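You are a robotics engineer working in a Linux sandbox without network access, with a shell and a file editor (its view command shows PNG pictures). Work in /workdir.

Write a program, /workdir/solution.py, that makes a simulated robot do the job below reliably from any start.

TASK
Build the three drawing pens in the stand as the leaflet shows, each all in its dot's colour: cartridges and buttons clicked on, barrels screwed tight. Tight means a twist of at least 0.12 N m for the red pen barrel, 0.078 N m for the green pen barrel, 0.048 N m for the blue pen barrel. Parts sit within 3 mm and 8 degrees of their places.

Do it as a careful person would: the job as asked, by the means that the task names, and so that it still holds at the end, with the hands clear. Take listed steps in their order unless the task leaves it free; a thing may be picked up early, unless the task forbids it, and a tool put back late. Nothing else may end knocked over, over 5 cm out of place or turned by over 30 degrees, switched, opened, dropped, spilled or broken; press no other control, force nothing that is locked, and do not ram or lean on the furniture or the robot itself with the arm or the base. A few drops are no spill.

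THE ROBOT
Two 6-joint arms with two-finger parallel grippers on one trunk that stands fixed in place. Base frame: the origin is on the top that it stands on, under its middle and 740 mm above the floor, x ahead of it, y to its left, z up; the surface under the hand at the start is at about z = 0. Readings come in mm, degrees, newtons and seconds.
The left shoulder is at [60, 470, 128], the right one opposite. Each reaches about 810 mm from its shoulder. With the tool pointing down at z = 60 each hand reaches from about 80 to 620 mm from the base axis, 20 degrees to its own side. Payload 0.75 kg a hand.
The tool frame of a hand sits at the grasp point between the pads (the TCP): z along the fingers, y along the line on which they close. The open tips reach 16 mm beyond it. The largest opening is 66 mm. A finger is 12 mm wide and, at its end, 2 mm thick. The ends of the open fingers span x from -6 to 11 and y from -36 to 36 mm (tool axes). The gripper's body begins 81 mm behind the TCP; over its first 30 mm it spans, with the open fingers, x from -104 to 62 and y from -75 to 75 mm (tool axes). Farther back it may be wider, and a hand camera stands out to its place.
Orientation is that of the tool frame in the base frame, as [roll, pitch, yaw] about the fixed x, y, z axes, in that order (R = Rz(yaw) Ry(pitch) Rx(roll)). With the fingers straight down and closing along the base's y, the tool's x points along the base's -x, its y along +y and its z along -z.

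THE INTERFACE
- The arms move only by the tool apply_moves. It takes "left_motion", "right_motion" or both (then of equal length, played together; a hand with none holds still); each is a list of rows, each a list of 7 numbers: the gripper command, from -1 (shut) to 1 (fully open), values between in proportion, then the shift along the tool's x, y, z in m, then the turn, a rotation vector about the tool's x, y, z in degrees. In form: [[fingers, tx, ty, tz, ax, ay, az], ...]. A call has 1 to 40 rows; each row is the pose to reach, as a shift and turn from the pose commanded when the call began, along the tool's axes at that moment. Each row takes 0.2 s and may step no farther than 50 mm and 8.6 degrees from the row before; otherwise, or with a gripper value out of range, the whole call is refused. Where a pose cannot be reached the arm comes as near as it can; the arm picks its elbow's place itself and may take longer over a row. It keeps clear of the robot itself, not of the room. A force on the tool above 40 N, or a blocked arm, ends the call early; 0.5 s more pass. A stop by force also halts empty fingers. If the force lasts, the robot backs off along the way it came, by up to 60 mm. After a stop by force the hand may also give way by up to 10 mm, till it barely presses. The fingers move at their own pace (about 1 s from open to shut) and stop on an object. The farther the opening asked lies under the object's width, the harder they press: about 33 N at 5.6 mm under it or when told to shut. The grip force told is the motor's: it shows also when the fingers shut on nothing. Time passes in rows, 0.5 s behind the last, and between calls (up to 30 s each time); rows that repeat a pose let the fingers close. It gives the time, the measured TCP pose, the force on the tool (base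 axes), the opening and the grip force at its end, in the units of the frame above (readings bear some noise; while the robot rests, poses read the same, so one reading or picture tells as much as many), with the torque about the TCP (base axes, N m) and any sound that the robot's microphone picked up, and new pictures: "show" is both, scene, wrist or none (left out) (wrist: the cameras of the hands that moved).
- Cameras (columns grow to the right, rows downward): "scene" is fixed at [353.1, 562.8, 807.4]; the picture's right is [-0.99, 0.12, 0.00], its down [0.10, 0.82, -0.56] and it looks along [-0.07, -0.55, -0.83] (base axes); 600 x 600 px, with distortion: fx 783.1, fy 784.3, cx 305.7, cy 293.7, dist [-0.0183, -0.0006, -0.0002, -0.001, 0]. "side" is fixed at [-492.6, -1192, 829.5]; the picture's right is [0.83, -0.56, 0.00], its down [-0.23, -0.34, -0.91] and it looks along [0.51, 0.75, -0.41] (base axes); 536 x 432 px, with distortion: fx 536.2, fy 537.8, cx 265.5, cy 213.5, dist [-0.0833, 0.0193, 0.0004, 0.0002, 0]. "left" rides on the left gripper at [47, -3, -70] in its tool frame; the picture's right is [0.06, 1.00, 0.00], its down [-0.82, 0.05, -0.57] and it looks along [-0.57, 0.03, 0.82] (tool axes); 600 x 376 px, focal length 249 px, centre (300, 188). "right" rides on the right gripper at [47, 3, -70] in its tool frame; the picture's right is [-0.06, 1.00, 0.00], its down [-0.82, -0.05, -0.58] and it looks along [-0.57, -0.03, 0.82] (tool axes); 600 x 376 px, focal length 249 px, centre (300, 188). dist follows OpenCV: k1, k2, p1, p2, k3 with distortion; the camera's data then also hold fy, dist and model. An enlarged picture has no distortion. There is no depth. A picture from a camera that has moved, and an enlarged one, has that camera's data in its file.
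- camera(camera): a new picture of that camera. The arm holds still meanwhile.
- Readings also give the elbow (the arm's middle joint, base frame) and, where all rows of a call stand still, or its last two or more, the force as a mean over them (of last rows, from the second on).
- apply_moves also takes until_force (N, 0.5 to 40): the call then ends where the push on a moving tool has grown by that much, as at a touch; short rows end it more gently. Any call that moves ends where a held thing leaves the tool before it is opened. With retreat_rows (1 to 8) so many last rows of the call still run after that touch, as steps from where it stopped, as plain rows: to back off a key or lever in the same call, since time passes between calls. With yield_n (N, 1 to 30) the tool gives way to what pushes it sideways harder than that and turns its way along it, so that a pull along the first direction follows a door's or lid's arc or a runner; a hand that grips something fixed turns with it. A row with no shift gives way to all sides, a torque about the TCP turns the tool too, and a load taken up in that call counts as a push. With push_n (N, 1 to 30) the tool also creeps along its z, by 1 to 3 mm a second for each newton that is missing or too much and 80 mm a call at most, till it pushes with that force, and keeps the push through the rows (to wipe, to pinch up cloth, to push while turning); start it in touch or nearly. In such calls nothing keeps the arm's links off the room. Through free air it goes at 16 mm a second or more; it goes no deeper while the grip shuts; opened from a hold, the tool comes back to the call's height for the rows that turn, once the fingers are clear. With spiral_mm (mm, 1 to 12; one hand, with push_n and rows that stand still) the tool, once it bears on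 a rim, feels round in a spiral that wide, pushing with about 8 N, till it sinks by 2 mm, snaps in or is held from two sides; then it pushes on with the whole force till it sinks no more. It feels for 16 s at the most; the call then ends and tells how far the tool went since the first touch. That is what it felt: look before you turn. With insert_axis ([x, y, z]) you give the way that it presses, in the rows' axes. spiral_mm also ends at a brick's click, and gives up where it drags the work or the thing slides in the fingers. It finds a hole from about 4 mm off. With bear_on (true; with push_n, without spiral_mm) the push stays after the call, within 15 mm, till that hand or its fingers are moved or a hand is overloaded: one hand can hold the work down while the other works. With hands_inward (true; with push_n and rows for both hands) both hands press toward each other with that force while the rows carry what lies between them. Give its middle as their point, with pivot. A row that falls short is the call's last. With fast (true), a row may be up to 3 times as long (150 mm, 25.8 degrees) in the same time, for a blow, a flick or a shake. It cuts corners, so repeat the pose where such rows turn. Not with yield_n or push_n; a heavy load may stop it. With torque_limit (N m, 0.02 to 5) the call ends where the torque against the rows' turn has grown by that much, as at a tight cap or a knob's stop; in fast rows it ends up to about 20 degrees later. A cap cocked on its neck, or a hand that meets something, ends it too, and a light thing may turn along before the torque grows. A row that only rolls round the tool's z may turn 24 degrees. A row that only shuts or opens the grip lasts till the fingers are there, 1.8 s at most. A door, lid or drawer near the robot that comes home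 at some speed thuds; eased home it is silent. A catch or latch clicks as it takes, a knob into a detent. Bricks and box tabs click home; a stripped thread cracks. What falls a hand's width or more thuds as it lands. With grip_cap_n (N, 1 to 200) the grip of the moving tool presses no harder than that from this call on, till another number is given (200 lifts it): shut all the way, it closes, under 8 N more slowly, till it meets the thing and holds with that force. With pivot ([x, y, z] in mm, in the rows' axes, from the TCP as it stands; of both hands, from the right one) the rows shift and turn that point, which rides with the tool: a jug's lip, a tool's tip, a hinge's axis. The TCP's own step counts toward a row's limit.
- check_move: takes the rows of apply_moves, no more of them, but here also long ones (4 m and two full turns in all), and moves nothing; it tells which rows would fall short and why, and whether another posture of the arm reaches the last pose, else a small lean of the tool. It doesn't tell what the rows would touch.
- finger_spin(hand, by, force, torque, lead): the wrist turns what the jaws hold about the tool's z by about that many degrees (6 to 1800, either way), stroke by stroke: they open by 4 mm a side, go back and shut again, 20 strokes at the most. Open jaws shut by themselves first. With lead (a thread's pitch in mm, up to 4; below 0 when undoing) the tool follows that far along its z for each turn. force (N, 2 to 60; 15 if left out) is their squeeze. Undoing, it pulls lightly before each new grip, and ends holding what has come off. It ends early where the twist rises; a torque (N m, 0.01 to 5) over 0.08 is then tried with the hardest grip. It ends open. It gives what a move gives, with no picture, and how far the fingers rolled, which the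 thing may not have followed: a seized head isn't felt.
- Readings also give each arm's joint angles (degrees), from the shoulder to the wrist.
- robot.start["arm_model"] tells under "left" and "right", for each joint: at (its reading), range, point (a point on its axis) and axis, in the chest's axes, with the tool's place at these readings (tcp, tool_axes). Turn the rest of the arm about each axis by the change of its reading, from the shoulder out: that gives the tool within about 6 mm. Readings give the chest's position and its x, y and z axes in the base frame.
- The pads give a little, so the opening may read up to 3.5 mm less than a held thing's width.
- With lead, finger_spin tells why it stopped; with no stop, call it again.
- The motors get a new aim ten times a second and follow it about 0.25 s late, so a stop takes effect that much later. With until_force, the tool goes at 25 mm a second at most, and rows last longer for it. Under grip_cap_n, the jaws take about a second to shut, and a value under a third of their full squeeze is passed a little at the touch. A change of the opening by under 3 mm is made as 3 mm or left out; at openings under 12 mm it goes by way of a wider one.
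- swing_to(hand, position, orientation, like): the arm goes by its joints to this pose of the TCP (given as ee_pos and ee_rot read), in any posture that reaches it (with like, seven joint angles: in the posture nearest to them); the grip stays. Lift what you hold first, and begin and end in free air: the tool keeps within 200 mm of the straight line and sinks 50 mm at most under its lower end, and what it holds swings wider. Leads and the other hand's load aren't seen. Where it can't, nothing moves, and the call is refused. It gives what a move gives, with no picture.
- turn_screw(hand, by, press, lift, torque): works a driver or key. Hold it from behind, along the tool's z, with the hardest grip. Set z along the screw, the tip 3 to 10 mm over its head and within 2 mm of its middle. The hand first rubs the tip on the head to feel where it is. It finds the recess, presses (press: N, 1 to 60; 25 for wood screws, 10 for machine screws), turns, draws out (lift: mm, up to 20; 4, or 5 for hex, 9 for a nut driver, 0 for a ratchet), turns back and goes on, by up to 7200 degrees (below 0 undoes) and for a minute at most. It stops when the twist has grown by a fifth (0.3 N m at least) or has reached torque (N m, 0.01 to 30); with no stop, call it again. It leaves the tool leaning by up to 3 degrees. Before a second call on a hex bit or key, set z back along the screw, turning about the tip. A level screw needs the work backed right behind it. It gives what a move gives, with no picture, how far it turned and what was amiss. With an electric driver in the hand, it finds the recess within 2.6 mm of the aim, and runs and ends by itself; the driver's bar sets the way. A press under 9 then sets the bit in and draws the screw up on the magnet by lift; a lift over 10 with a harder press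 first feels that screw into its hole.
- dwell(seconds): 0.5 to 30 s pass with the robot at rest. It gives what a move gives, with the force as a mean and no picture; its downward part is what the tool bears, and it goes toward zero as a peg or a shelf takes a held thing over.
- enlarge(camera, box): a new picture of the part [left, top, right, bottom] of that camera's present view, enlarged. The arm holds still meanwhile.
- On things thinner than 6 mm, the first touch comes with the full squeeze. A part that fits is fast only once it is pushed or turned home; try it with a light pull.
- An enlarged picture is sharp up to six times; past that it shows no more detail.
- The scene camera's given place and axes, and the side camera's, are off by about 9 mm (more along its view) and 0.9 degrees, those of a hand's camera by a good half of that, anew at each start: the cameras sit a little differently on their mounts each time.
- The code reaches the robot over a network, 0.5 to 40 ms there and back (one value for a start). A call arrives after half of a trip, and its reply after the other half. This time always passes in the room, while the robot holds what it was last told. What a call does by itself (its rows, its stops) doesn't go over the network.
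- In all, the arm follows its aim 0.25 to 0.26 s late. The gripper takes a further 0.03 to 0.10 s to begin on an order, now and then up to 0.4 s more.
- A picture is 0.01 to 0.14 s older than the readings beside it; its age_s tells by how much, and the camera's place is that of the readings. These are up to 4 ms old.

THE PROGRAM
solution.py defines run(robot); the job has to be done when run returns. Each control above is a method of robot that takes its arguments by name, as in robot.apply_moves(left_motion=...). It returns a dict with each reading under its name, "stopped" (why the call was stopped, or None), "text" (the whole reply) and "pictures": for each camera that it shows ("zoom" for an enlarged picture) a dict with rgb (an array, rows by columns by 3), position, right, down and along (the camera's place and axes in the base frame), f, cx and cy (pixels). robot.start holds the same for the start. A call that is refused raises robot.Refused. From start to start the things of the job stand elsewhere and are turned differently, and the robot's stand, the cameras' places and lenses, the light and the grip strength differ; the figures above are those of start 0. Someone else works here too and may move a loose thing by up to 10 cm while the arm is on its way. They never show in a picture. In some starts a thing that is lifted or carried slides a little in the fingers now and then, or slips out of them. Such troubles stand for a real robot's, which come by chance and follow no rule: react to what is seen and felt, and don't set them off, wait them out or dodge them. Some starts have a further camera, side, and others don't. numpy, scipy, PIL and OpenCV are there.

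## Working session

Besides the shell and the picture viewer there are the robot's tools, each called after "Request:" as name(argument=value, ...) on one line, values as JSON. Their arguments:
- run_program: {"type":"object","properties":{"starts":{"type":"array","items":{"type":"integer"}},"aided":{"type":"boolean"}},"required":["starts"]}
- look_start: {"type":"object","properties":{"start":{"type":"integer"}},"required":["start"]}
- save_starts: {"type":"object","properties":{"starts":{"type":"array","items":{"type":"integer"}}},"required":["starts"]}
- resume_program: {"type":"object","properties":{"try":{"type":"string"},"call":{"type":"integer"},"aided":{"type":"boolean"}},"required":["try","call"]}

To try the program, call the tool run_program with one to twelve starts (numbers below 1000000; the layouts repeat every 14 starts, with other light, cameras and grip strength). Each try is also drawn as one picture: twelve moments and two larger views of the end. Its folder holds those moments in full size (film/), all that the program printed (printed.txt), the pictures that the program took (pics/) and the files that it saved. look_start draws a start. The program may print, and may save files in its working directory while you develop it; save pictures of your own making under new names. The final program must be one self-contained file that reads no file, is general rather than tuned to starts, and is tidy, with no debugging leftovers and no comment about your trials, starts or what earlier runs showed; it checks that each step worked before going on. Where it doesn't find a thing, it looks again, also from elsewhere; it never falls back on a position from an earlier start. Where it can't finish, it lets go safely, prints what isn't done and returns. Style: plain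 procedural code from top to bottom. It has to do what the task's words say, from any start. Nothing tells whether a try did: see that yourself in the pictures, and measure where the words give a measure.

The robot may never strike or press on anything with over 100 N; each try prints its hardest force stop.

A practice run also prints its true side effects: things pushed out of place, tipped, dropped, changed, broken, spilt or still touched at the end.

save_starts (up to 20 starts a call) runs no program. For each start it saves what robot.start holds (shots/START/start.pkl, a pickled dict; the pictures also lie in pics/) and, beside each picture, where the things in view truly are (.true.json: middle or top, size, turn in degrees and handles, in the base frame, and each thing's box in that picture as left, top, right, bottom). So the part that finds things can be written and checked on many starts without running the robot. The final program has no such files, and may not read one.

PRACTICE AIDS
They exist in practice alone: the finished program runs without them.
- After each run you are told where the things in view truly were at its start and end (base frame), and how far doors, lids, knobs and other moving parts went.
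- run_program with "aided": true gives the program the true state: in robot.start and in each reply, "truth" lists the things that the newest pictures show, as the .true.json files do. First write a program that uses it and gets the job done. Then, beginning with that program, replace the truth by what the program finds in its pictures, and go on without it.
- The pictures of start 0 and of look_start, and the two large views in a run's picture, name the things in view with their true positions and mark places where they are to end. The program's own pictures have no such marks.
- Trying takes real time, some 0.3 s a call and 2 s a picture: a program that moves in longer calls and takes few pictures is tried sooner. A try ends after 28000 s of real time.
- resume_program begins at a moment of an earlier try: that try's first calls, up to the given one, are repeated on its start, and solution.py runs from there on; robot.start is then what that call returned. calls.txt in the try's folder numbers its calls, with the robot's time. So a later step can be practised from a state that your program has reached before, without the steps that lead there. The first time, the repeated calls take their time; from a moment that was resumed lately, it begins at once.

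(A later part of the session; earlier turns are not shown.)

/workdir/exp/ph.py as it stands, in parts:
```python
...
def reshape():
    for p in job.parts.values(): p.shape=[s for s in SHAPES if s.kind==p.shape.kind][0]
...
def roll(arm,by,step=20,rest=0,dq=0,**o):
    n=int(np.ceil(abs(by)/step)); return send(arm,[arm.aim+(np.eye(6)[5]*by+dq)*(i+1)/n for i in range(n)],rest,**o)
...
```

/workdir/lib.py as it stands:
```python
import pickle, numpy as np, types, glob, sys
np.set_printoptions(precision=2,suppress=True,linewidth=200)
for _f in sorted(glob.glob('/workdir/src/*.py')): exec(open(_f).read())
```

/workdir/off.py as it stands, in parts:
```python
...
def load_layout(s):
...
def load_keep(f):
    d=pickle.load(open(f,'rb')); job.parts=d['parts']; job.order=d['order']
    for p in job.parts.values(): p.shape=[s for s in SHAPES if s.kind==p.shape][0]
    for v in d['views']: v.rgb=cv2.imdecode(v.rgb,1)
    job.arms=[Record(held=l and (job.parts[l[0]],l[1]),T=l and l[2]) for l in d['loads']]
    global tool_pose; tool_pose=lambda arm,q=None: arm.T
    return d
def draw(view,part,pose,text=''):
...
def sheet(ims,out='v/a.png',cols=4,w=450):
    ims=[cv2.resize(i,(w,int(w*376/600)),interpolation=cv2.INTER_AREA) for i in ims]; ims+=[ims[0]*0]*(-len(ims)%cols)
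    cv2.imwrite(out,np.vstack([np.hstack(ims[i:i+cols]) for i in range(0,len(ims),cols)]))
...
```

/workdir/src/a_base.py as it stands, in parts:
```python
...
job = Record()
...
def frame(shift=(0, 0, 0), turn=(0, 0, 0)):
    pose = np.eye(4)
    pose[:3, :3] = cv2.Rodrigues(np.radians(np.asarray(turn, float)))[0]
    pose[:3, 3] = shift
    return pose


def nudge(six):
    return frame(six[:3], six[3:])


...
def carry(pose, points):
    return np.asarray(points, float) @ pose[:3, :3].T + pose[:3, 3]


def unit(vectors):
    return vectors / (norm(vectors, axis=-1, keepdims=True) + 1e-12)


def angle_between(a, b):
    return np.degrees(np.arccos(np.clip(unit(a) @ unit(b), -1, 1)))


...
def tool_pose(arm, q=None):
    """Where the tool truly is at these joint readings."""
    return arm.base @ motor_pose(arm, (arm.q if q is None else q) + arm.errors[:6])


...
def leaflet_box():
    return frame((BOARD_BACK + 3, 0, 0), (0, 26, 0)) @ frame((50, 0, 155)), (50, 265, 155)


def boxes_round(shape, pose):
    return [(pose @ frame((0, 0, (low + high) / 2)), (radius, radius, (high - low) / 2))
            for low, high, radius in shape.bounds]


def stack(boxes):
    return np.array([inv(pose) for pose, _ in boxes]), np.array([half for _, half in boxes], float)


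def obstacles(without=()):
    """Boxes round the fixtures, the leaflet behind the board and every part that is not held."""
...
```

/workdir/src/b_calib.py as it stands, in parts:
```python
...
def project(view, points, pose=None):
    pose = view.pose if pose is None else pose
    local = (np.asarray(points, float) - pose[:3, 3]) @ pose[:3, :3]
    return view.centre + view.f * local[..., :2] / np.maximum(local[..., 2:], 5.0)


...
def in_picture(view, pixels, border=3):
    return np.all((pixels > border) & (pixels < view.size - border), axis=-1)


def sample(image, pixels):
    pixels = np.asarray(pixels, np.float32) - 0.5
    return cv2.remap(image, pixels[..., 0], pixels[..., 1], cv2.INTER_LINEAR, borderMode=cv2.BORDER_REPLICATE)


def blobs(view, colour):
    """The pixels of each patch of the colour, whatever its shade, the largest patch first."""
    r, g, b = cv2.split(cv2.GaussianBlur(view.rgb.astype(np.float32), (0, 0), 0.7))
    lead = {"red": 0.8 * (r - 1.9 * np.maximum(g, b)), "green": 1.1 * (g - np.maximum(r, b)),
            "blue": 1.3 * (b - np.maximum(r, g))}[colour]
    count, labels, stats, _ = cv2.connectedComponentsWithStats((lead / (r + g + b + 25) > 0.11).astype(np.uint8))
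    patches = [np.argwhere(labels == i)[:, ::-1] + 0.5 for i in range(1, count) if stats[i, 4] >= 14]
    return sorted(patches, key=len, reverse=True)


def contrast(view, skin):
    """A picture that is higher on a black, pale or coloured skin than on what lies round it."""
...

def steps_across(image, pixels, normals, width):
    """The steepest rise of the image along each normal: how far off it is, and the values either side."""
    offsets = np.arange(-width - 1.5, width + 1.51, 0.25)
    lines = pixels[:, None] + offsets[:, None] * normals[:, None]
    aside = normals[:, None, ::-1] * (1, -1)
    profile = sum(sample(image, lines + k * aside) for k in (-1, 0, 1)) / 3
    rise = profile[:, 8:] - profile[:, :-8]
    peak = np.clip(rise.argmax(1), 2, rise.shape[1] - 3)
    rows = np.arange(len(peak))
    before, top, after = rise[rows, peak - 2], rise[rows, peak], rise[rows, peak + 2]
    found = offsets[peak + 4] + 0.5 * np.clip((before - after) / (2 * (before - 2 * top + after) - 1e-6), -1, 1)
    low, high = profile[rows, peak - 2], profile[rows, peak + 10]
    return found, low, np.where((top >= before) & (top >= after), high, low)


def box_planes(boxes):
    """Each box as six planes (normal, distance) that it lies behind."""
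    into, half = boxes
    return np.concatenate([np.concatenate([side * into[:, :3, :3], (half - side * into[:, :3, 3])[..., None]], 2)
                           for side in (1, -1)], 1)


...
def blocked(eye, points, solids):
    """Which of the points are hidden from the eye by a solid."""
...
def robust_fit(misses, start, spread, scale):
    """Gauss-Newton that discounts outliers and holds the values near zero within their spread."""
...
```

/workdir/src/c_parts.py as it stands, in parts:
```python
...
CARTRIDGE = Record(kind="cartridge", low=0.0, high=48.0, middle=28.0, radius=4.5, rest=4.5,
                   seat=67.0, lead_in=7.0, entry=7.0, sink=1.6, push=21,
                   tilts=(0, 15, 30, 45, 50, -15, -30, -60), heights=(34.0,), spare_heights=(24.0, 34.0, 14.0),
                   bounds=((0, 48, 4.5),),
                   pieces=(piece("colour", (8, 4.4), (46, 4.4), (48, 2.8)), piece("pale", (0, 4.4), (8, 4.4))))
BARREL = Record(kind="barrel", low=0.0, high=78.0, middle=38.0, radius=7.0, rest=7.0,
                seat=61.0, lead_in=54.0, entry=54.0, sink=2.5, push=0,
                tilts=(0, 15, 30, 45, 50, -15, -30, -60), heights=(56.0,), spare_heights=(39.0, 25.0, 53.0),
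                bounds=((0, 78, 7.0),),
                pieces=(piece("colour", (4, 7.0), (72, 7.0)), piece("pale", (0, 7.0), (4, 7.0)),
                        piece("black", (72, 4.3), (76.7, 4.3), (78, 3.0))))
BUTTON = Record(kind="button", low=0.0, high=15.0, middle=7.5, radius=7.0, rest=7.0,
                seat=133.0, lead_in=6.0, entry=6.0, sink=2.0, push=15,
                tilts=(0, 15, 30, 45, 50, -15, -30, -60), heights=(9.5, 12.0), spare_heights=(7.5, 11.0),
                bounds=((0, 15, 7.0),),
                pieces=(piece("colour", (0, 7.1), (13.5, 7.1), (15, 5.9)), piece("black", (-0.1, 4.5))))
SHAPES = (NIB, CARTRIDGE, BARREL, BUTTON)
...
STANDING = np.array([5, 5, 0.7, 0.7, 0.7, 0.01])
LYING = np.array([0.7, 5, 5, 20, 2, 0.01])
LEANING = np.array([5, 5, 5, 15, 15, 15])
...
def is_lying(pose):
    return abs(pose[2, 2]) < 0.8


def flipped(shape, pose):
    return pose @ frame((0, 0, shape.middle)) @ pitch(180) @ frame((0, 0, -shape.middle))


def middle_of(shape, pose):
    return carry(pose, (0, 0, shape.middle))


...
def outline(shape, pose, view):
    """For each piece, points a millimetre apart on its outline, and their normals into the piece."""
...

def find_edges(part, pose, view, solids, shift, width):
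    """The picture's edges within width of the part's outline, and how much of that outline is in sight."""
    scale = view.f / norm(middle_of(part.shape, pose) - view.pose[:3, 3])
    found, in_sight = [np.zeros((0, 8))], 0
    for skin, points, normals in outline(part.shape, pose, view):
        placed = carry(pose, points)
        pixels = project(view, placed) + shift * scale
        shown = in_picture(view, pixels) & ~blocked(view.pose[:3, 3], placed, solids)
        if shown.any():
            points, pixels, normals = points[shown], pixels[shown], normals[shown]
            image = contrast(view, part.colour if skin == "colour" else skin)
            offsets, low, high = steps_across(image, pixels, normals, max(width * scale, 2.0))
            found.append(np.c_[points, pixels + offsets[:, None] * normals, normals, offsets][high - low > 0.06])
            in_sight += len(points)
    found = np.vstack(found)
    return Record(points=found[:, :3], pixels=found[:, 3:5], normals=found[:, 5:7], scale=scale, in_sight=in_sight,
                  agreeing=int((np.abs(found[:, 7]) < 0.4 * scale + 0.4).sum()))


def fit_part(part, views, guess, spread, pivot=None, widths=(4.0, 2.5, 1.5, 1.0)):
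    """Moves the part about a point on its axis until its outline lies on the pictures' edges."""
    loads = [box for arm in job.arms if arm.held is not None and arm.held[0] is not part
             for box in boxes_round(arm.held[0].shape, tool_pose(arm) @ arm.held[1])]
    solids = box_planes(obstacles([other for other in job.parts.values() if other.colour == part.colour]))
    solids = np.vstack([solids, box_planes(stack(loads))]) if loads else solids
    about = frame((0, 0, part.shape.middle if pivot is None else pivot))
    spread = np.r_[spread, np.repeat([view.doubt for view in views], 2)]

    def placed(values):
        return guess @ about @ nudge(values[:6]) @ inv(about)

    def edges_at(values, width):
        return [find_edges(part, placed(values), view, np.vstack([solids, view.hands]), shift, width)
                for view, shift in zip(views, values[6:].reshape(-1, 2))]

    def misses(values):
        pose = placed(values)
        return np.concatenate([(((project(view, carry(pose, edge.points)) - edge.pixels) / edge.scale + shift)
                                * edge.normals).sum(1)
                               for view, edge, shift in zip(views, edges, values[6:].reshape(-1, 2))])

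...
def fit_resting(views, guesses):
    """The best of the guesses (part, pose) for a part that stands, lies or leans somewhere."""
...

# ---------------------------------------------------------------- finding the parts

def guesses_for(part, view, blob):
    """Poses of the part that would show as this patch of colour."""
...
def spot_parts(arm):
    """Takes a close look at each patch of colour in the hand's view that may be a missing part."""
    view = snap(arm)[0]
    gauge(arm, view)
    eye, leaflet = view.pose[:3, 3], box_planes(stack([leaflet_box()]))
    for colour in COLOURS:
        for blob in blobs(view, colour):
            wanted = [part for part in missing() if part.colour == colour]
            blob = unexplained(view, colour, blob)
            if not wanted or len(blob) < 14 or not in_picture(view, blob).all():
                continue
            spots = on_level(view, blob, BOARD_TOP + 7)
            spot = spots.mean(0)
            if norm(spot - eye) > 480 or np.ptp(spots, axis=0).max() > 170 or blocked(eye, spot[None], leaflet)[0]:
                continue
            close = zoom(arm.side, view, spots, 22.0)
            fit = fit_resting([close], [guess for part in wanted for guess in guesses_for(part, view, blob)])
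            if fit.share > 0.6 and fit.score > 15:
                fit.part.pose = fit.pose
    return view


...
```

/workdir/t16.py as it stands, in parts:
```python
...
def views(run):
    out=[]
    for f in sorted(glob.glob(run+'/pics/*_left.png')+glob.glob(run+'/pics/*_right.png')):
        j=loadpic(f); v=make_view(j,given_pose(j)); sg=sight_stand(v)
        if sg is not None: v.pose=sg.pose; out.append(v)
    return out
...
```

View /workdir/v/a.png

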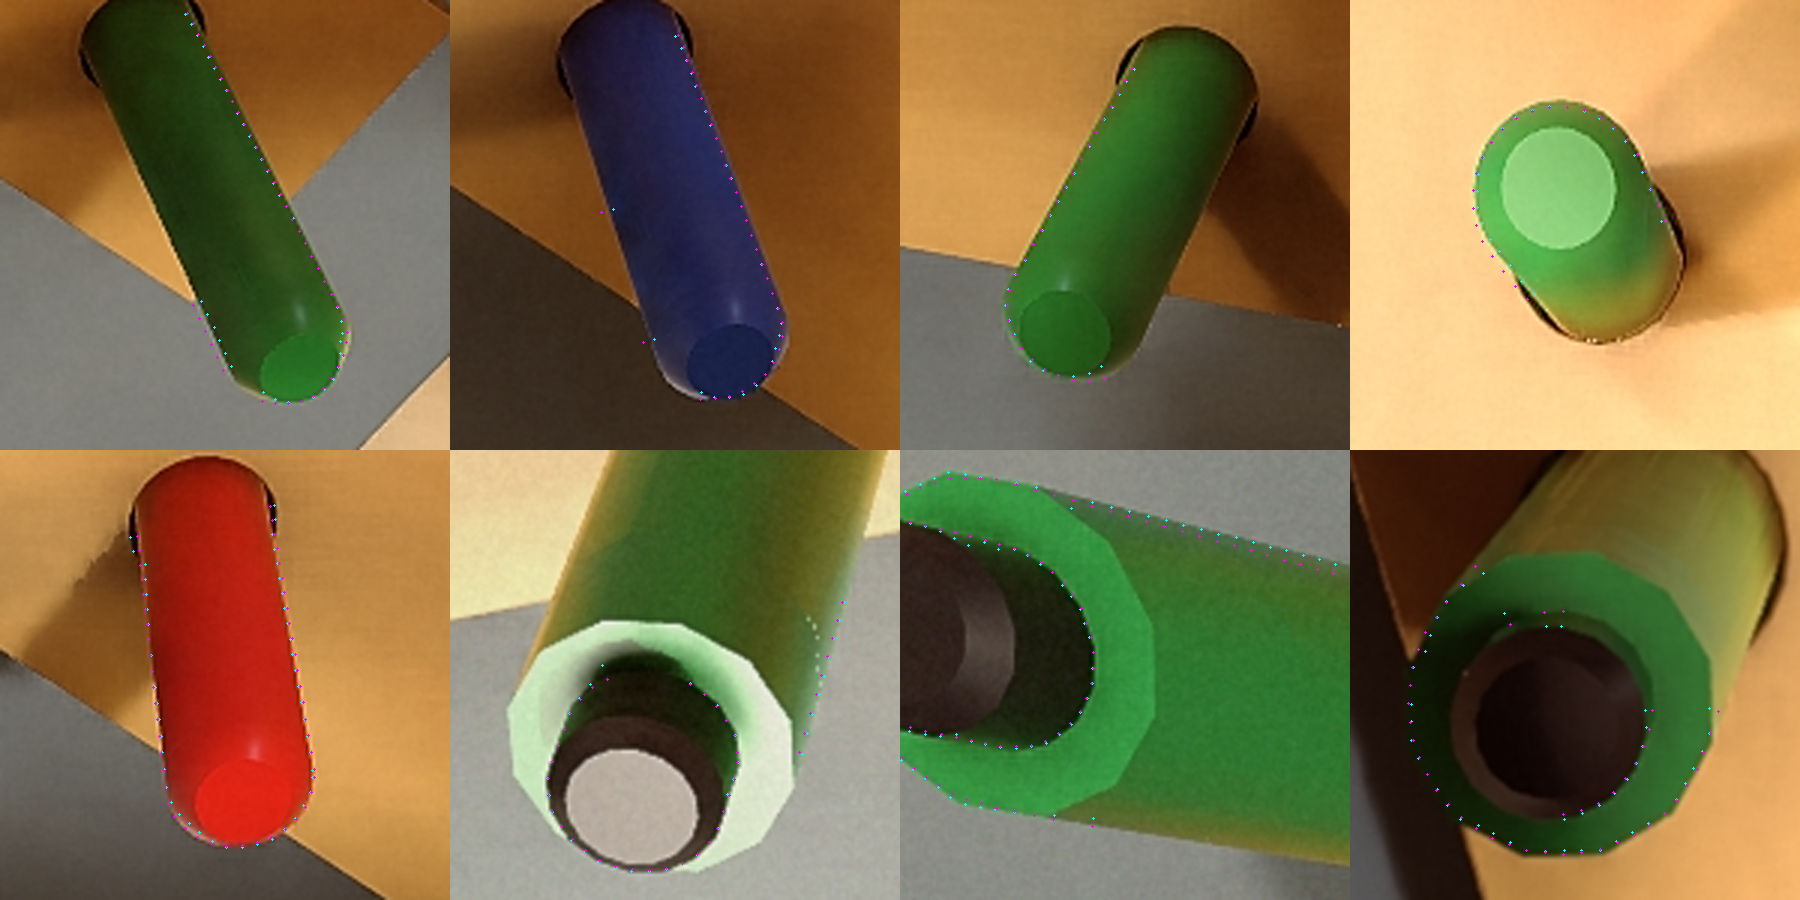

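```bash
cd /workdir && ls runs/028_start3/pics | head -60 | tr '\n' ' '; ls runs/028_start3/pics | wc -l; cat > t19.py <<'E'
exec(open('/workdir/off.py').read())
ims=[]
for s in (3,9,11,7,5,1):
    fs=[f for f in sorted(glob.glob(f'runs/028_start{s}/pics/*.png')) if 'zoom' not in f]
    best=[]
    for f in fs[-12:]:
        v=Record(rgb=cv2.imread(f)[...,::-1])
        if v.rgb.shape[0]!=376: continue
        B=blobs(v,'red'); best.append((len(B),f,v,B))
    n,f,v,B=max(best,key=lambda b:b[0])
    im=np.ascontiguousarray(v.rgb[...,::-1]); m=np.zeros(im.shape[:2],np.uint8)
    for b in B: m[b[:,1].astype(int),b[:,0].astype(int)]=1
    cv2.drawContours(im,cv2.findContours(m,cv2.RETR_LIST,cv2.CHAIN_APPROX_NONE)[0],-1,(255,255,0),1)
    print(s,f,n,[tuple(np.median(v.rgb[b[:,1].astype(int),b[:,0].astype(int)],axis=0).astype(int).tolist()) for b in B[:8]])
    ims.append(im)
sheet(ims,cols=3,w=600)
E
python3 t19.py
```

```text
000_left.json 000_left.png 000_right.json 000_right.png 000_scene.json 000_scene.png 000_side.json 000_side.png 003_zoom.json 003_zoom.png 006_left.json 006_left.png 010_left.json 010_left.png 014_left.json 014_left.png 018_left.json 018_left.png 022_left.json 022_left.png 025_left.json 025_left.png 029_left.json 029_left.png 032_left.json 032_left.png 035_left.json 035_left.png 039_left.json 039_left.png 042_left.json 042_left.png 046_right.json 046_right.png 053_right.json 053_right.png 056_right.json 056_right.png 060_right.json 060_right.png 064_right.json 064_right.png 067_right.json 067_right.png 071_right.json 071_right.png 074_right.json 074_right.png 079_left.json 079_left.png 080_zoom.json 080_zoom.png 081_zoom.json 081_zoom.png 082_zoom.json 082_zoom.png 083_zoom.json 083_zoom.png 084_zoom.json 084_zoom.png 344
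3 runs/028_start3/pics/129_right.png 162 [(0, 255, 255), (33, 20, 8), (0, 255, 255), (0, 255, 255), (0, 255, 255), (0, 255, 255), (0, 255, 255), (119, 29, 17)]
9 runs/028_start9/pics/104_left.png 114 [(0, 255, 255), (0, 255, 255), (120, 23, 13), (0, 255, 255), (185, 58, 37), (0, 255, 255), (0, 255, 255), (29, 12, 6)]
11 runs/028_start11/pics/195_right.png 129 [(16, 7, 4), (0, 255, 255), (0, 255, 255), (74, 23, 5), (0, 255, 255), (0, 255, 255), (12, 6, 5), (0, 255, 255)]
7 runs/028_start7/pics/058_right.png 121 [(96, 36, 10), (104, 43, 13), (0, 255, 255), (31, 12, 3), (0, 255, 255), (0, 255, 255), (0, 255, 255), (0, 255, 255)]
5 runs/028_start5/pics/150_right.png 111 [(30, 16, 7), (0, 255, 255), (0, 255, 255), (186, 32, 19), (26, 16, 10), (0, 255, 255), (0, 255, 255), (0, 255, 255)]
1 runs/028_start1/pics/165_left.png 32 [(19, 5, 2), (30, 14, 6), (0, 255, 255), (0, 255, 255), (32, 8, 2), (23, 7, 3), (0, 255, 255), (0, 255, 255)]
```

View /workdir/v/a.png

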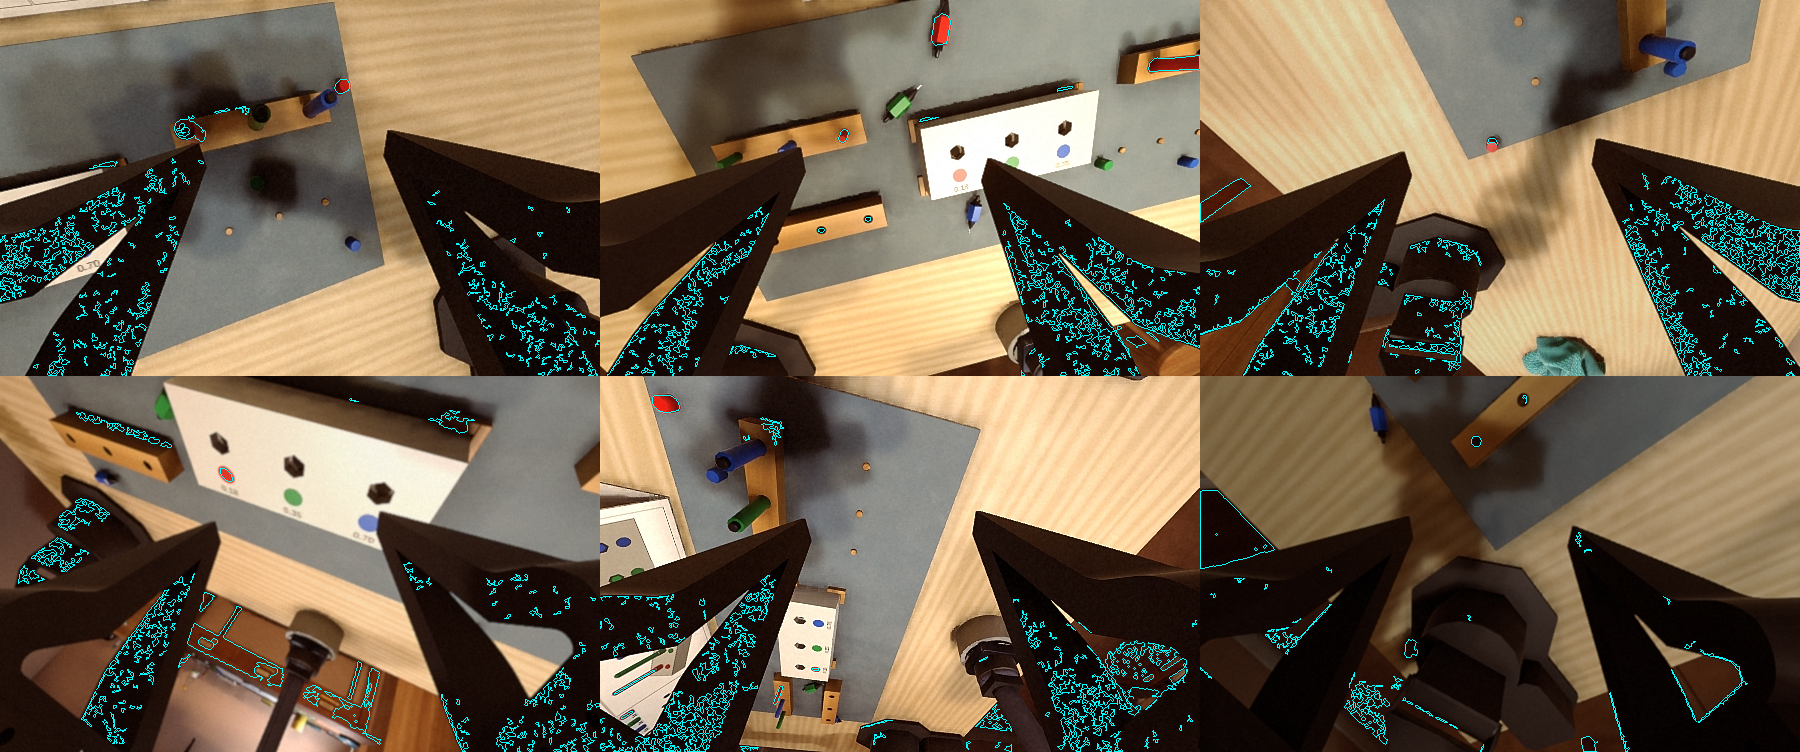

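```bash
cd /workdir && python3 - <<'E'
s=open('src/b_calib.py').read()
a=s.index('def blobs(view, colour):'); b=s.index('def steps_across(')
s=s[:a]+'''def layer(view, skin):
    """The smoothed picture, or one that is higher on a black, pale or coloured skin than round it."""
    if not view.layers:
        view.layers["smooth"] = cv2.GaussianBlur(view.rgb.astype(np.float32), (0, 0), 0.8)
    if skin not in view.layers:
        rgb = view.layers["smooth"]
        r, g, b = cv2.split(rgb)
        if skin == "black":
            view.layers[skin] = -0.2 * np.log(rgb.max(2) + 12)
        elif skin == "pale":
            view.layers[skin] = 0.25 * np.log(rgb.min(2) + 12)
        else:
            lead = {"red": np.minimum(r - g, r - 3 * g + 2 * b) - 9, "green": 1.2 * (g - np.maximum(r, b)),
                    "blue": 1.3 * (b - np.maximum(r, g))}[skin]
            view.layers[skin] = np.clip(lead / (r + g + b + 25), 0, 0.3)
    return view.layers[skin]


def blobs(view, colour):
    """The pixels of each patch of the colour, whatever its shade, the largest patch first."""
    count, labels, stats, _ = cv2.connectedComponentsWithStats((layer(view, colour) > 0.11).astype(np.uint8))
    patches = [np.argwhere(labels == i)[:, ::-1] + 0.5 for i in range(1, count) if stats[i, 4] >= 14]
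    return sorted(patches, key=len, reverse=True)


def edges_across(view, skin, pixels, normals, width, scale):
    """How far along each normal the sharp step onto the skin lies, and whether there is one within width.

    A glossy part mirrors what lies round it at its rim, so the skin may begin a little behind the step.
    """
    reach, lag = int(2 * width), int(max(scale, 3))
    offsets = np.arange(-reach - 3 * lag, reach + 3 * lag + 1) / 2
    lines = pixels[:, None] + offsets[:, None] * normals[:, None]
    aside = normals[:, None, ::-1] * (1, -1)
    rgb, on_skin = (sum(sample(layer(view, name), lines + k * aside) for k in (-1, 1)) / 2 for name in ("smooth", skin))
    sharp = norm(np.roll(rgb, 2, 1) - np.roll(rgb, -2, 1), axis=2)
    peaks = (sharp >= np.roll(sharp, 1, 1)) & (sharp > np.roll(sharp, -1, 1)) & (sharp > 7)
    gain = sum(np.roll(on_skin, -k * lag, 1) for k in (1, 2, 3)) / 3 - np.roll(on_skin, lag, 1)
    merit = (peaks * (gain > GAIN) * np.minimum(gain, 0.15) * sharp / (sharp + 40))[:, 3 * lag:-3 * lag]
    return offsets[merit.argmax(1) + 3 * lag], merit.max(1) > 0


GAIN = 0.025


'''+s[b:]
open('src/b_calib.py','w').write(s)
s=open('src/c_parts.py').read()
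s=s.replace('''            image = contrast(view, part.colour if skin == "colour" else skin)
            offsets, low, high = steps_across(image, pixels, normals, max(width * scale, 2.0))
            found.append(np.c_[points, pixels + offsets[:, None] * normals, normals, offsets][high - low > 0.06])
''','''            offsets, there = edges_across(view, part.colour if skin == "colour" else skin, pixels, normals,
                                          max(width * scale, 2.0), scale)
            found.append(np.c_[points, pixels + offsets[:, None] * normals, normals, offsets][there])
''')
open('src/c_parts.py','w').write(s)
E
cat > bench.py <<'E'
exec(open('/workdir/off.py').read())
import copy
def cases(run):
    out=[]
    for f in sorted(glob.glob(f'runs/{run}_start*/k*_rest.pkl')):
        s=int(f.split('start')[1].split('/')[0]); d=pickle.load(open(f,'rb'))
        if not d['guesses']: continue
        col=d['guesses'][0][0][0]; v=d['views'][0]
        load_layout(s%14); best=None
        for p in job.parts.values():
            if p.colour==col and p.pose is not None:
                px=project(v,carry(p.pose,(0,0,p.shape.middle+(10 if p.shape in(CARTRIDGE,BARREL) else 0))))
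                e=norm(px-v.size/2)
                if e<110 and (best is None or e<best[0]): best=(e,p.shape.kind,p.pose)
        out.append((s,f,col,best and best[1],best and best[2]))
    return out
if __name__=='__main__':
    C=cases('028'); pickle.dump(C,open('cases.pkl','wb')); print(len(C),sum(c[3] is not None for c in C))
E
python3 bench.py
cat > bench2.py <<'E'
exec(open('/workdir/off.py').read())
C=[c for c in pickle.load(open('cases.pkl','rb')) if c[3]]
k=int(sys.argv[1]); R=[]
for s,f,col,kind,P in C[k::2]:
    d=load_keep(f); v=d['views'][0]
    for p in job.parts.values(): p.pose=None
    B=[b for b in blobs(v,col) if len(b)>100]
    if not B: R.append((s,f,col,kind,None,None,0,0,P)); continue
    b=min(B,key=lambda b:norm(b.mean(0)-v.size/2)/len(b)**.5)[::7]
    fit=fit_resting([v],[g for p in job.parts.values() if p.colour==col for g in guesses_for(p,v,b)])
    R.append((s,f,col,kind,fit.part.shape.kind,fit.pose,fit.score,fit.share,P))
pickle.dump(R,open(f'res{k}.pkl','wb'))
E
cat > bench3.py <<'E'
exec(open('/workdir/off.py').read())
R=sum((pickle.load(open(f'res{k}.pkl','rb')) for k in (0,1)),[]); S={s.kind:s for s in SHAPES}
good={};bad=[]
for r in R:
    s,f,col,kind,k2,Q,score,share,P=r; sh=S[kind]
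    if k2==kind:
        e=norm(middle_of(sh,P)-middle_of(sh,Q)); a=angle_between(P[:3,2],Q[:3,2])
    if k2==kind and e<2.5 and a<8: good.setdefault((kind),[]).append((share,score,e,a))
    else: bad.append(r+((e,a) if k2==kind else (-1,-1)))
for k,g in good.items(): g=np.array(g); print(k,len(g),'share',np.percentile(g[:,0],[0,10,50,90]),'score',np.percentile(g[:,1],[0,10,50]),'err',np.percentile(g[:,2:],[50,90],axis=0).T.ravel())
bad.sort(key=lambda r:-r[7]); print(len(bad),'bad'); ims=[]
for s,f,col,kind,k2,Q,score,share,P,e,a in bad[:20]:
    d=load_keep(f)
    for p in job.parts.values(): p.pose=None
    ims.append(draw(d['views'][0],job.parts[col,k2 or kind],Q,f'{s} {f[-13:-9]} {kind[:4]}>{(k2 or "")[:4]} {share:.2f} {score:.0f} e{e:.1f} a{a:.0f}'))
sheet(ims,cols=4,w=480)
E
(python3 bench2.py 0 & python3 bench2.py 1; wait); python3 bench3.py
```

```text
656 215
barrel 43 share [0.43 0.54 0.83 0.96] score [ 5.7 24.3 89. ] err [0.48 1.46 0.2  0.41]
nib unit 33 share [0.   0.68 0.79 0.86] score [  0.    67.66 102.4 ] err [0.47 0.95 2.06 2.97]
cartridge 60 share [0.7  0.8  0.87 0.92] score [22.4 30.  49.1] err [0.45 1.01 0.09 0.19]
button 33 share [0.75 0.86 0.93 0.94] score [24.  46.3 63. ] err [0.48 0.93 0.16 0.51]
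46 bad
```

View /workdir/v/a.png

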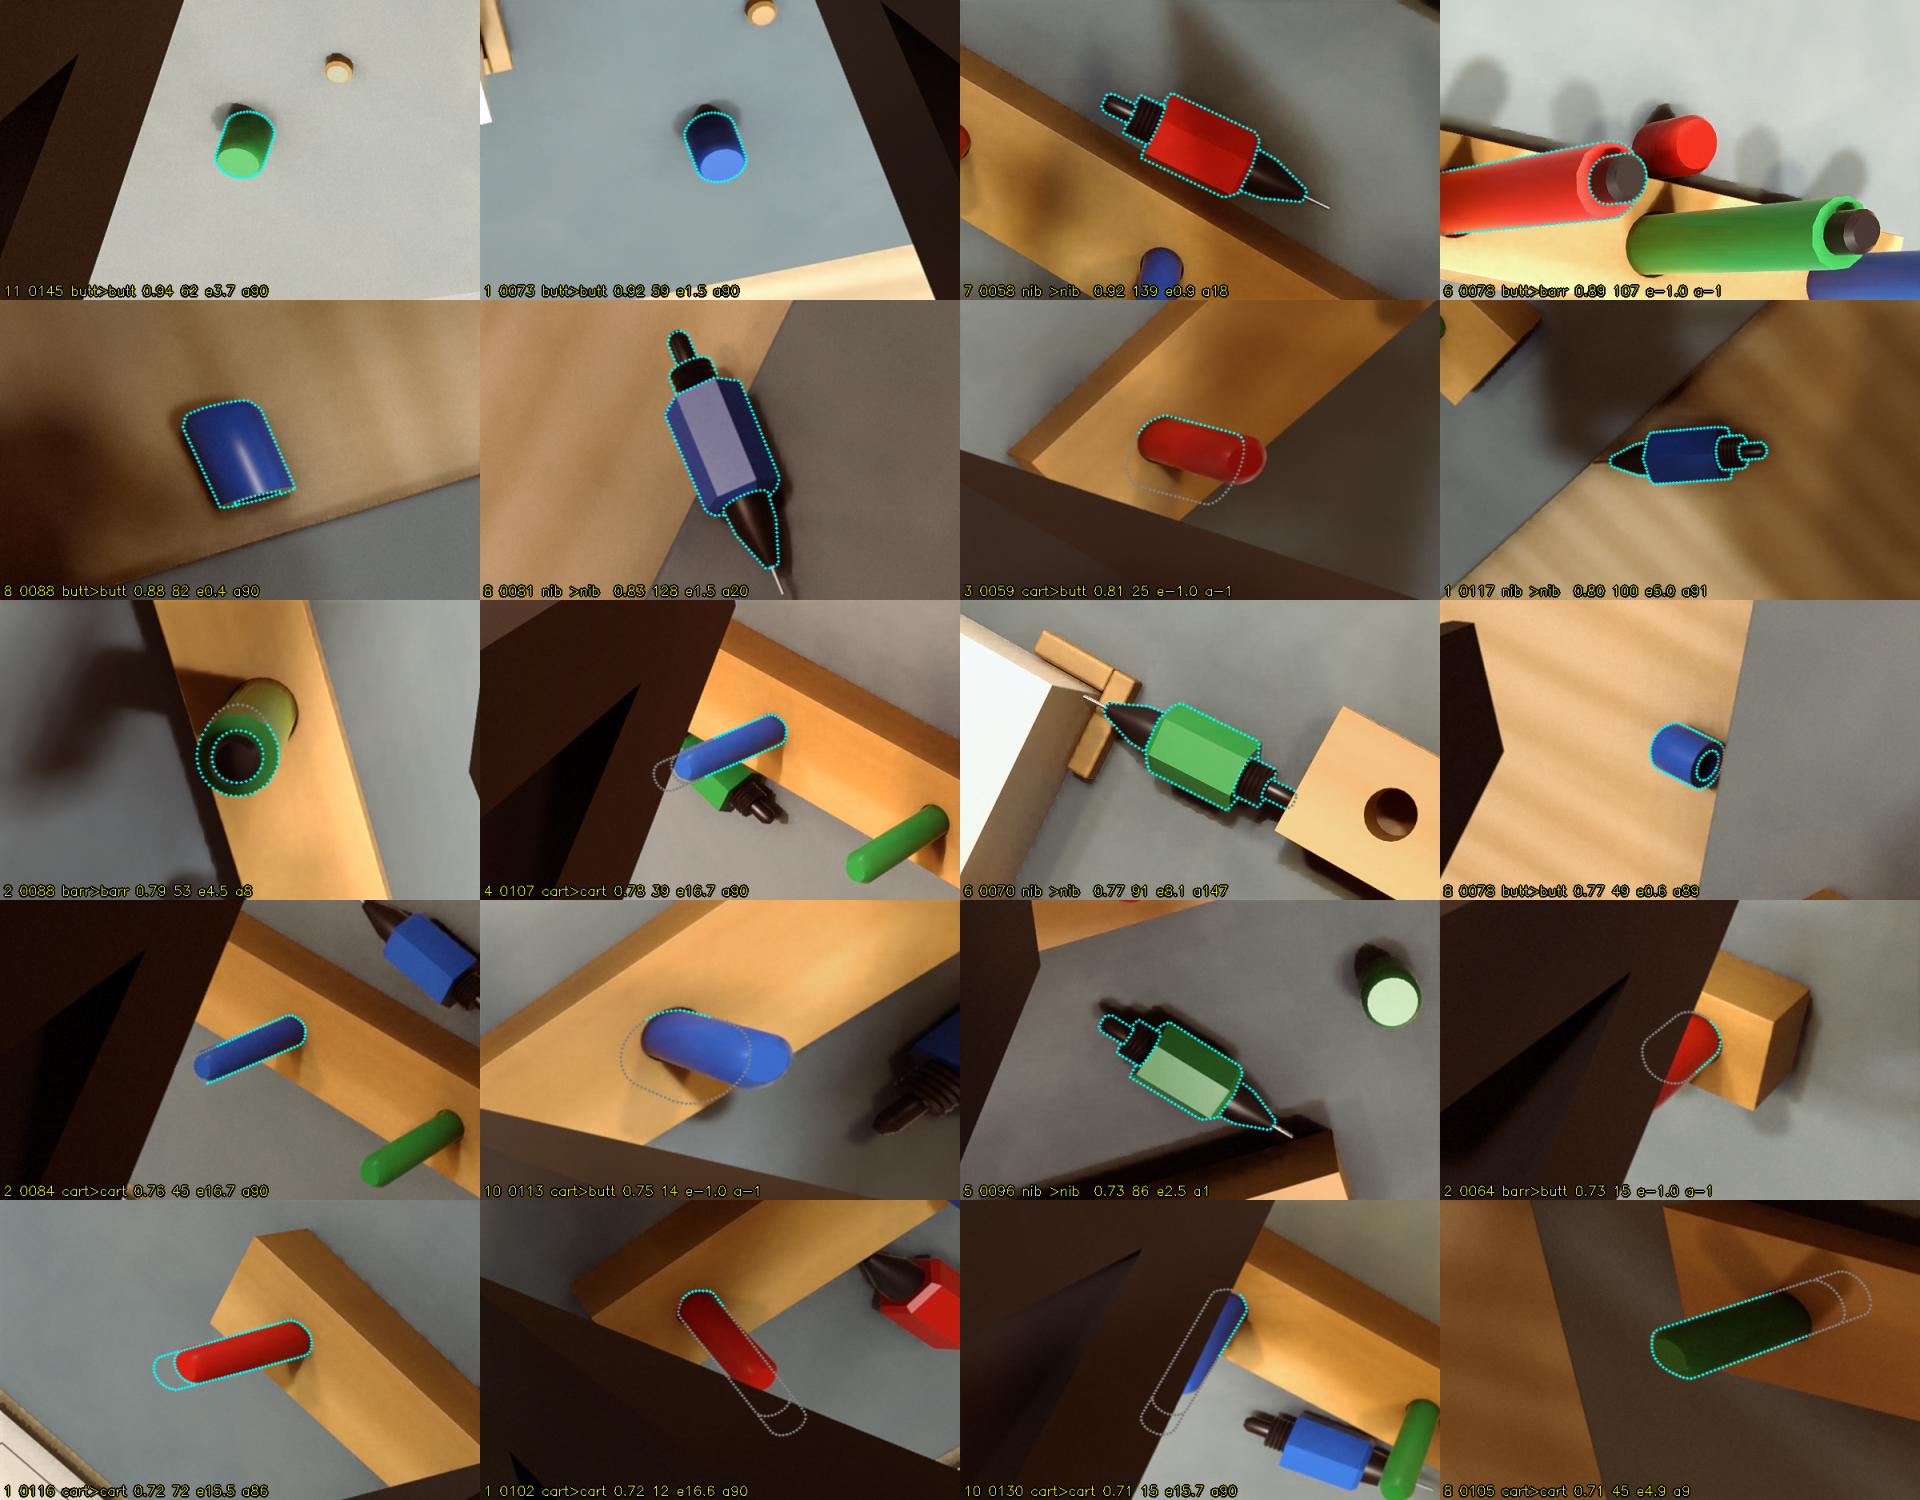

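```bash
cd /workdir && python3 - <<'E'
s=open('src/b_calib.py').read()
s=s.replace("(gain > GAIN)","(gain > 0.025)").replace("GAIN = 0.025\n\n\n","")
open('src/b_calib.py','w').write(s)
s=open('src/c_parts.py').read()
a=s.index('def find_edges('); b=s.index('# ---------------------------------------------------------------- finding the parts')
s=s[:a]+'''def find_edges(part, pose, view, solids, shift, width):
    """The picture's edges within width of the part's outline, and how much of that outline is in sight."""
    eye = view.pose[:3, 3]
    scale = view.f / norm(middle_of(part.shape, pose) - eye)
    found, in_sight, cut_off = [np.zeros((0, 8))], 0, 0
    for skin, points, normals in outline(part.shape, pose, view):
        placed = carry(pose, points)
        pixels = project(view, placed) + shift * scale
        framed = in_picture(view, pixels) & ~blocked(eye, placed, view.hands)
        shown = framed & ~blocked(eye, placed, solids)
        in_sight, cut_off = in_sight + shown.sum(), cut_off + (~framed).sum()
        if shown.any():
            points, pixels, normals = points[shown], pixels[shown], normals[shown]
            offsets, there = edges_across(view, part.colour if skin == "colour" else skin, pixels, normals,
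                                          max(width * scale, 2.0), scale)
            found.append(np.c_[points, pixels + offsets[:, None] * normals, normals, offsets][there])
    found = np.vstack(found)
    return Record(points=found[:, :3], pixels=found[:, 3:5], normals=found[:, 5:7], scale=scale, in_sight=in_sight,
                  cut_off=cut_off, agreeing=(np.abs(found[:, 7]) < 0.4 * scale + 0.4).sum())


def fit_part(part, views, guess, spread, pivot=None, widths=(4.0, 2.5, 1.5, 1.0)):
    """Moves the part about a point on its axis until its outline lies on the pictures' edges."""
    loads = [box for arm in job.arms if arm.held is not None and arm.held[0] is not part
             for box in boxes_round(arm.held[0].shape, tool_pose(arm) @ arm.held[1])]
    solids = box_planes(obstacles([other for other in job.parts.values() if other.colour == part.colour]))
    solids = np.vstack([solids, box_planes(stack(loads))]) if loads else solids
    about = frame((0, 0, part.shape.middle if pivot is None else pivot))
    spread = np.r_[spread, np.repeat([view.doubt for view in views], 2)]

    def placed(values):
        return guess @ about @ nudge(values[:6]) @ inv(about)

    def edges_at(values, width):
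        return [find_edges(part, placed(values), view, solids, shift, width)
                for view, shift in zip(views, values[6:].reshape(-1, 2))]

    def misses(values):
        pose = placed(values)
        return np.concatenate([(((project(view, carry(pose, edge.points)) - edge.pixels) / edge.scale + shift)
                                * edge.normals).sum(1)
                               for view, edge, shift in zip(views, edges, values[6:].reshape(-1, 2))])

    change = np.zeros(len(spread))
    for reach in widths:
        edges = edges_at(change, reach)
        change = robust_fit(misses, change, spread, max(0.2, reach / 4))[0]
    agreeing, in_sight, cut_off = np.array([(e.agreeing, e.in_sight, e.cut_off) for e in edges_at(change, 0.8)]).T
    share = agreeing.sum() / (in_sight.sum() + 4)
    return Record(part=part, pose=placed(change), share=share, score=agreeing.sum() * share ** 2,
                  shares=agreeing / (in_sight + 4), whole=cut_off.sum() < 0.2 * in_sight.sum())


NO_FIT = Record(share=0, score=0, shares=np.zeros(1), whole=False)


def best_fit(fits):
    return max(fits, key=lambda fit: fit.score, default=NO_FIT)


def fit_resting(views, guesses):
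    """The best of the guesses (part, pose) for a part that stands or lies; with two views it may also lean."""
    def refit(part, pose, **options):
        fit = fit_part(part, views, pose, LYING if is_lying(pose) else STANDING, **options)
        fit.score *= 1.25 if pose[2, 2] > 0.8 else 1.0
        return fit

    rough = sorted((refit(*guess, widths=(5.0, 3.0)) for guess in guesses), key=lambda fit: -fit.score)[:4]
    fits = [refit(fit.part, pose) for fit in rough for pose in (fit.pose, flipped(fit.part.shape, fit.pose))
            if pose is fit.pose or is_lying(pose) or fit.part.shape is BUTTON]
    firm = best_fit(fits)
    if len(views) < 2 or not fits or firm.shares.min() > 0.8:
        return firm
    seen = best_fit(fit_part(fit.part, views[:1], fit.pose, LEANING) for fit in fits)
    nearer = unit(views[0].pose[:3, 3] - middle_of(seen.part.shape, seen.pose))
    leaning = best_fit(fit_part(seen.part, views, frame(step * nearer) @ seen.pose, LEANING, widths=(5, 4, 3, 2, 1))
                       for step in (-5, 0, 5, 10, 15))
    return leaning if leaning.score > 1.3 * firm.score else firm


'''+s[b:]
s=s.replace('''            if fit.share > 0.6 and fit.score > 15:
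                fit.part.pose = fit.pose
''','''            if fit.whole and fit.share > 0.6 and fit.score > 15:
                fit.part.pose, fit.part.view = fit.pose, close
''')
s=s.replace('''            if norm(spot - eye) > 480 or np.ptp(spots, axis=0).max() > 170 or blocked(eye, spot[None], leaflet)[0]:
''','''            if norm(spot - eye) > 480 or np.ptp(spots, axis=0).max() > 170 or blocked(eye, spot[None], screens)[0]:
''').replace('''    eye, leaflet = view.pose[:3, 3], box_planes(stack([leaflet_box()]))''','''    eye, screens = view.pose[:3, 3], np.vstack([box_planes(stack([leaflet_box()])), view.hands])''')
open('src/c_parts.py','w').write(s)
s=open('bench2.py').read()
s=s.replace("R.append((s,f,col,kind,fit.part.shape.kind,fit.pose,fit.score,fit.share,P))","R.append((s,f,col,kind,fit.part.shape.kind,fit.pose,fit.score,fit.share*fit.whole,P))")
open('bench2.py','w').write(s)
E
(python3 bench2.py 0 & python3 bench2.py 1; wait); sed -i 's/bad\[:20\]/bad[:16]/; s/w=480/w=400/' bench3.py; python3 bench3.py
```

```text
barrel 45 share [0.   0.   0.81 0.92] score [ 5.7  16.41 88.98] err [0.46 1.43 0.2  0.46]
nib unit 33 share [0.   0.13 0.79 0.86] score [ 0.   44.63 78.14] err [0.47 0.95 2.06 2.97]
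cartridge 63 share [0.   0.75 0.87 0.92] score [17.15 26.09 48.82] err [0.44 1.   0.09 0.2 ]
button 34 share [0.   0.8  0.93 0.94] score [22.04 44.13 68.28] err [0.49 0.95 0.16 0.51]
40 bad
```

View /workdir/v/a.png

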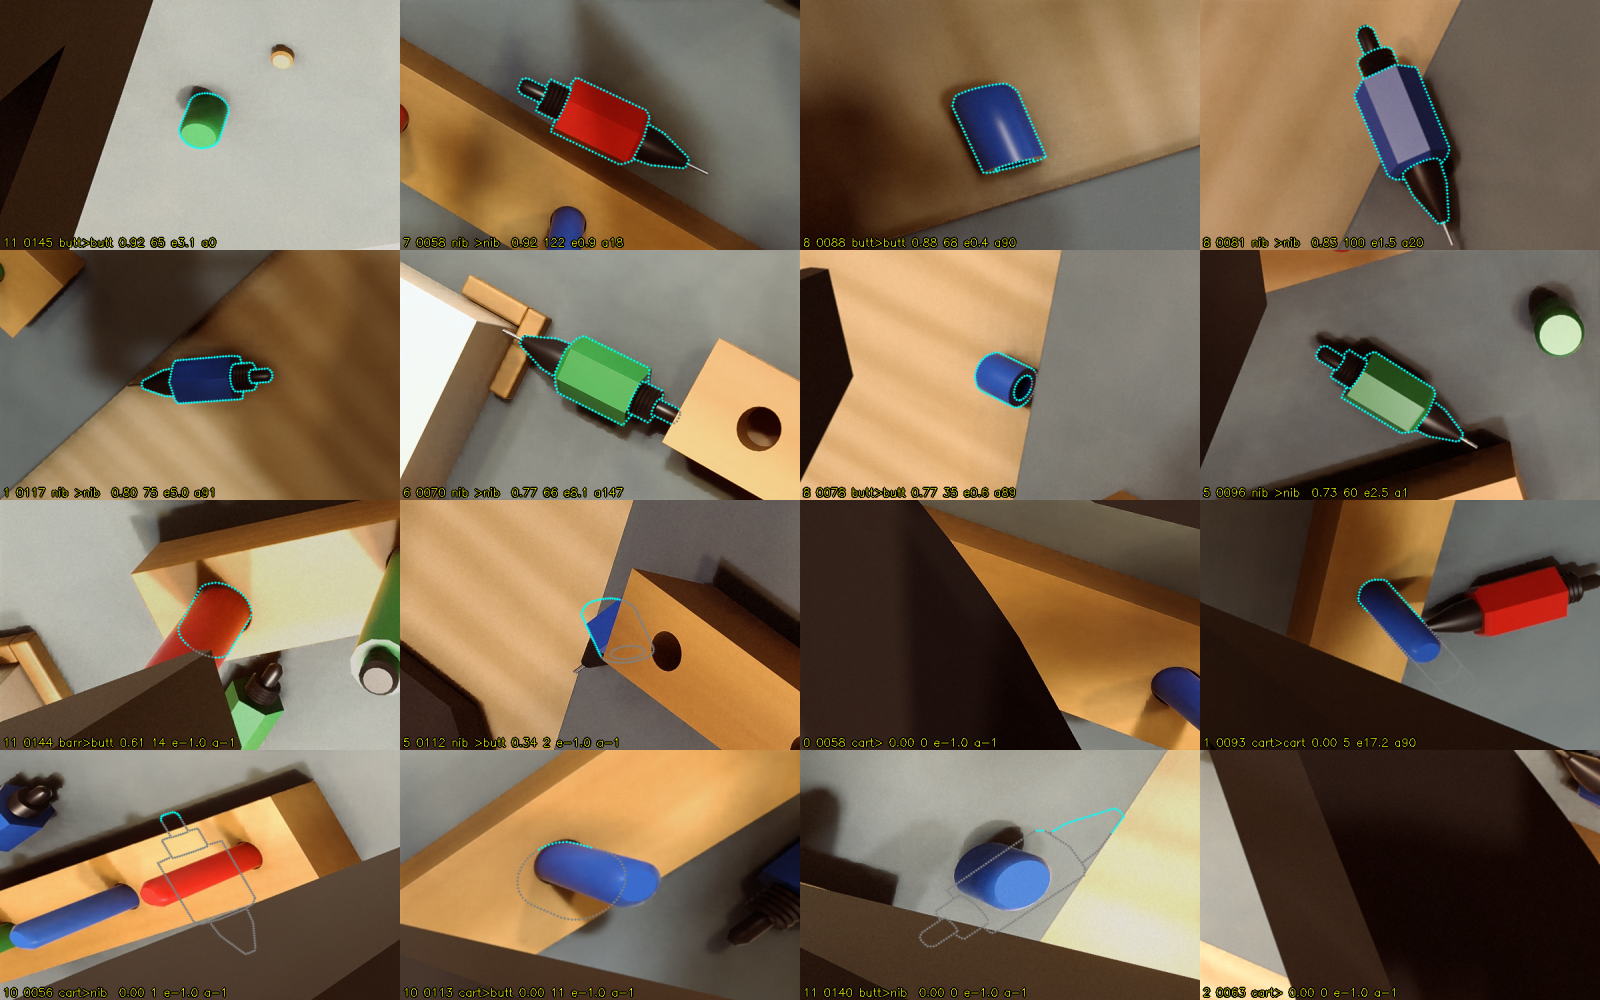

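```bash
cd /workdir && grep -n "def push" -A22 exp/*.py | cut -c1-220 | head -60; echo ------; grep -ln "torque_limit" exp/*.py; cat exp/e5.py | cut -c1-220
```

```text
exp/ph.py:48:def push(arm,part,S,I,forces):
exp/ph.py-49-    pt=I[:3,3]; corr=np.zeros(6)
exp/ph.py-50-    for F in forces:
exp/ph.py-51-        now=tool_pose(arm)@I; G=S.copy(); G[2,3]=now[2,3]-1; q=joints_for(arm,G@inv(I),-5)
exp/ph.py-52-        down=-np.sign(jz(arm,q,pt))*slack(q)*(0,1,1,0,0,0)
exp/ph.py-53-        r=send(arm,list(np.linspace(arm.aim,q+down+press(arm,q,pt,F),3)[1:])); ft(arm,'F%d'%F,I); dbg('   dq',arm.q-joints_for(arm,raised(G,(tool_pose(arm)@I)[2,3]-G[2,3])@inv(I),-5))
exp/ph.py-54-        if 'snap' in r['text'] or r['stopped']: break
exp/ph.py-55-    send(arm,list(np.linspace(arm.aim,arm.q,3)[1:]))
exp/ph.py-56-def build(part,forces=()):
exp/ph.py-57-    p=plan_move(part); arm=p.arm
exp/ph.py-58-    if not p.final:
exp/ph.py-59-        I=pick(part,p)
exp/ph.py-60-        travel(arm,joints_for(arm,raised(p.target,RISE))); slide(arm,raised(p.target,8)); slide(arm,p.target); settle(arm,p.target,within=3,tries=3); release(arm); slide(arm,raised(p.target,RISE))
exp/ph.py-61-        part.pose=pose_of(truth(part),NIB); p=plan_move(part); arm=p.arm
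exp/ph.py-62-    I=pick(part,p); S=p.target@inv(p.grip); sh=part.shape; dbg(part.name,arm.side,joints_for(arm,p.target))
exp/ph.py-63-    travel(arm,joints_for(arm,raised(p.target,sh.lead_in+18))); gauge(arm)
exp/ph.py-64-    H=raised(S@inv(I),sh.lead_in+7); slide(arm,H); settle(arm,H,I[:3,3],height=3); ft(arm,'hover',I); show(part); t=truth(part); D=np.array(t['centre'])-STAND-carry(tool_pose(arm)@I,(0,0,(sh.low+sh.high)/2))
exp/ph.py-65-    if sh is NIB: H=raised(S@inv(I),12); slide(arm,H); settle(arm,H,I[:3,3]); ft(arm,'hover',I)
exp/ph.py-66-    slide(arm,raised(S@inv(I),3),touching=True); ft(arm,'in',I); show(part)
exp/ph.py-67-    push(arm,part,S,I,forces); show(part)
exp/ph.py-68-    release(arm); slide(arm,tool_pose(arm)@frame((0,0,-45))); show(part); part.pose=seat_of(part)
------
exp/e7.py
def run(robot):
    load_state(robot,'/workdir/runs/021_start9/state_btn.pkl'); reshape()
    L,R=job.arms; arm=R; part,I=arm.held; S=job.S; P=S[:3,3]+(0,0,8)
    H=frame((2.0,1.0,0))@raised(S@inv(I),8); slide(arm,H); ft(arm,'hover',I); shot(L,P,'s0',14)
    axis=(tool_pose(arm)[:3,:3].T@np.array([0,0,-1.0])).tolist()
    r=send(arm,[arm.aim]*3,push_n=18,spiral_mm=4,insert_axis=axis); print(r['text'][-700:]); ft(arm,'after',I); show(part); shot(L,P,'s1',14)
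    release(arm); slide(arm,tool_pose(arm)@frame((0,0,-30))); show(part); shot(L,P,'s2',14)
```

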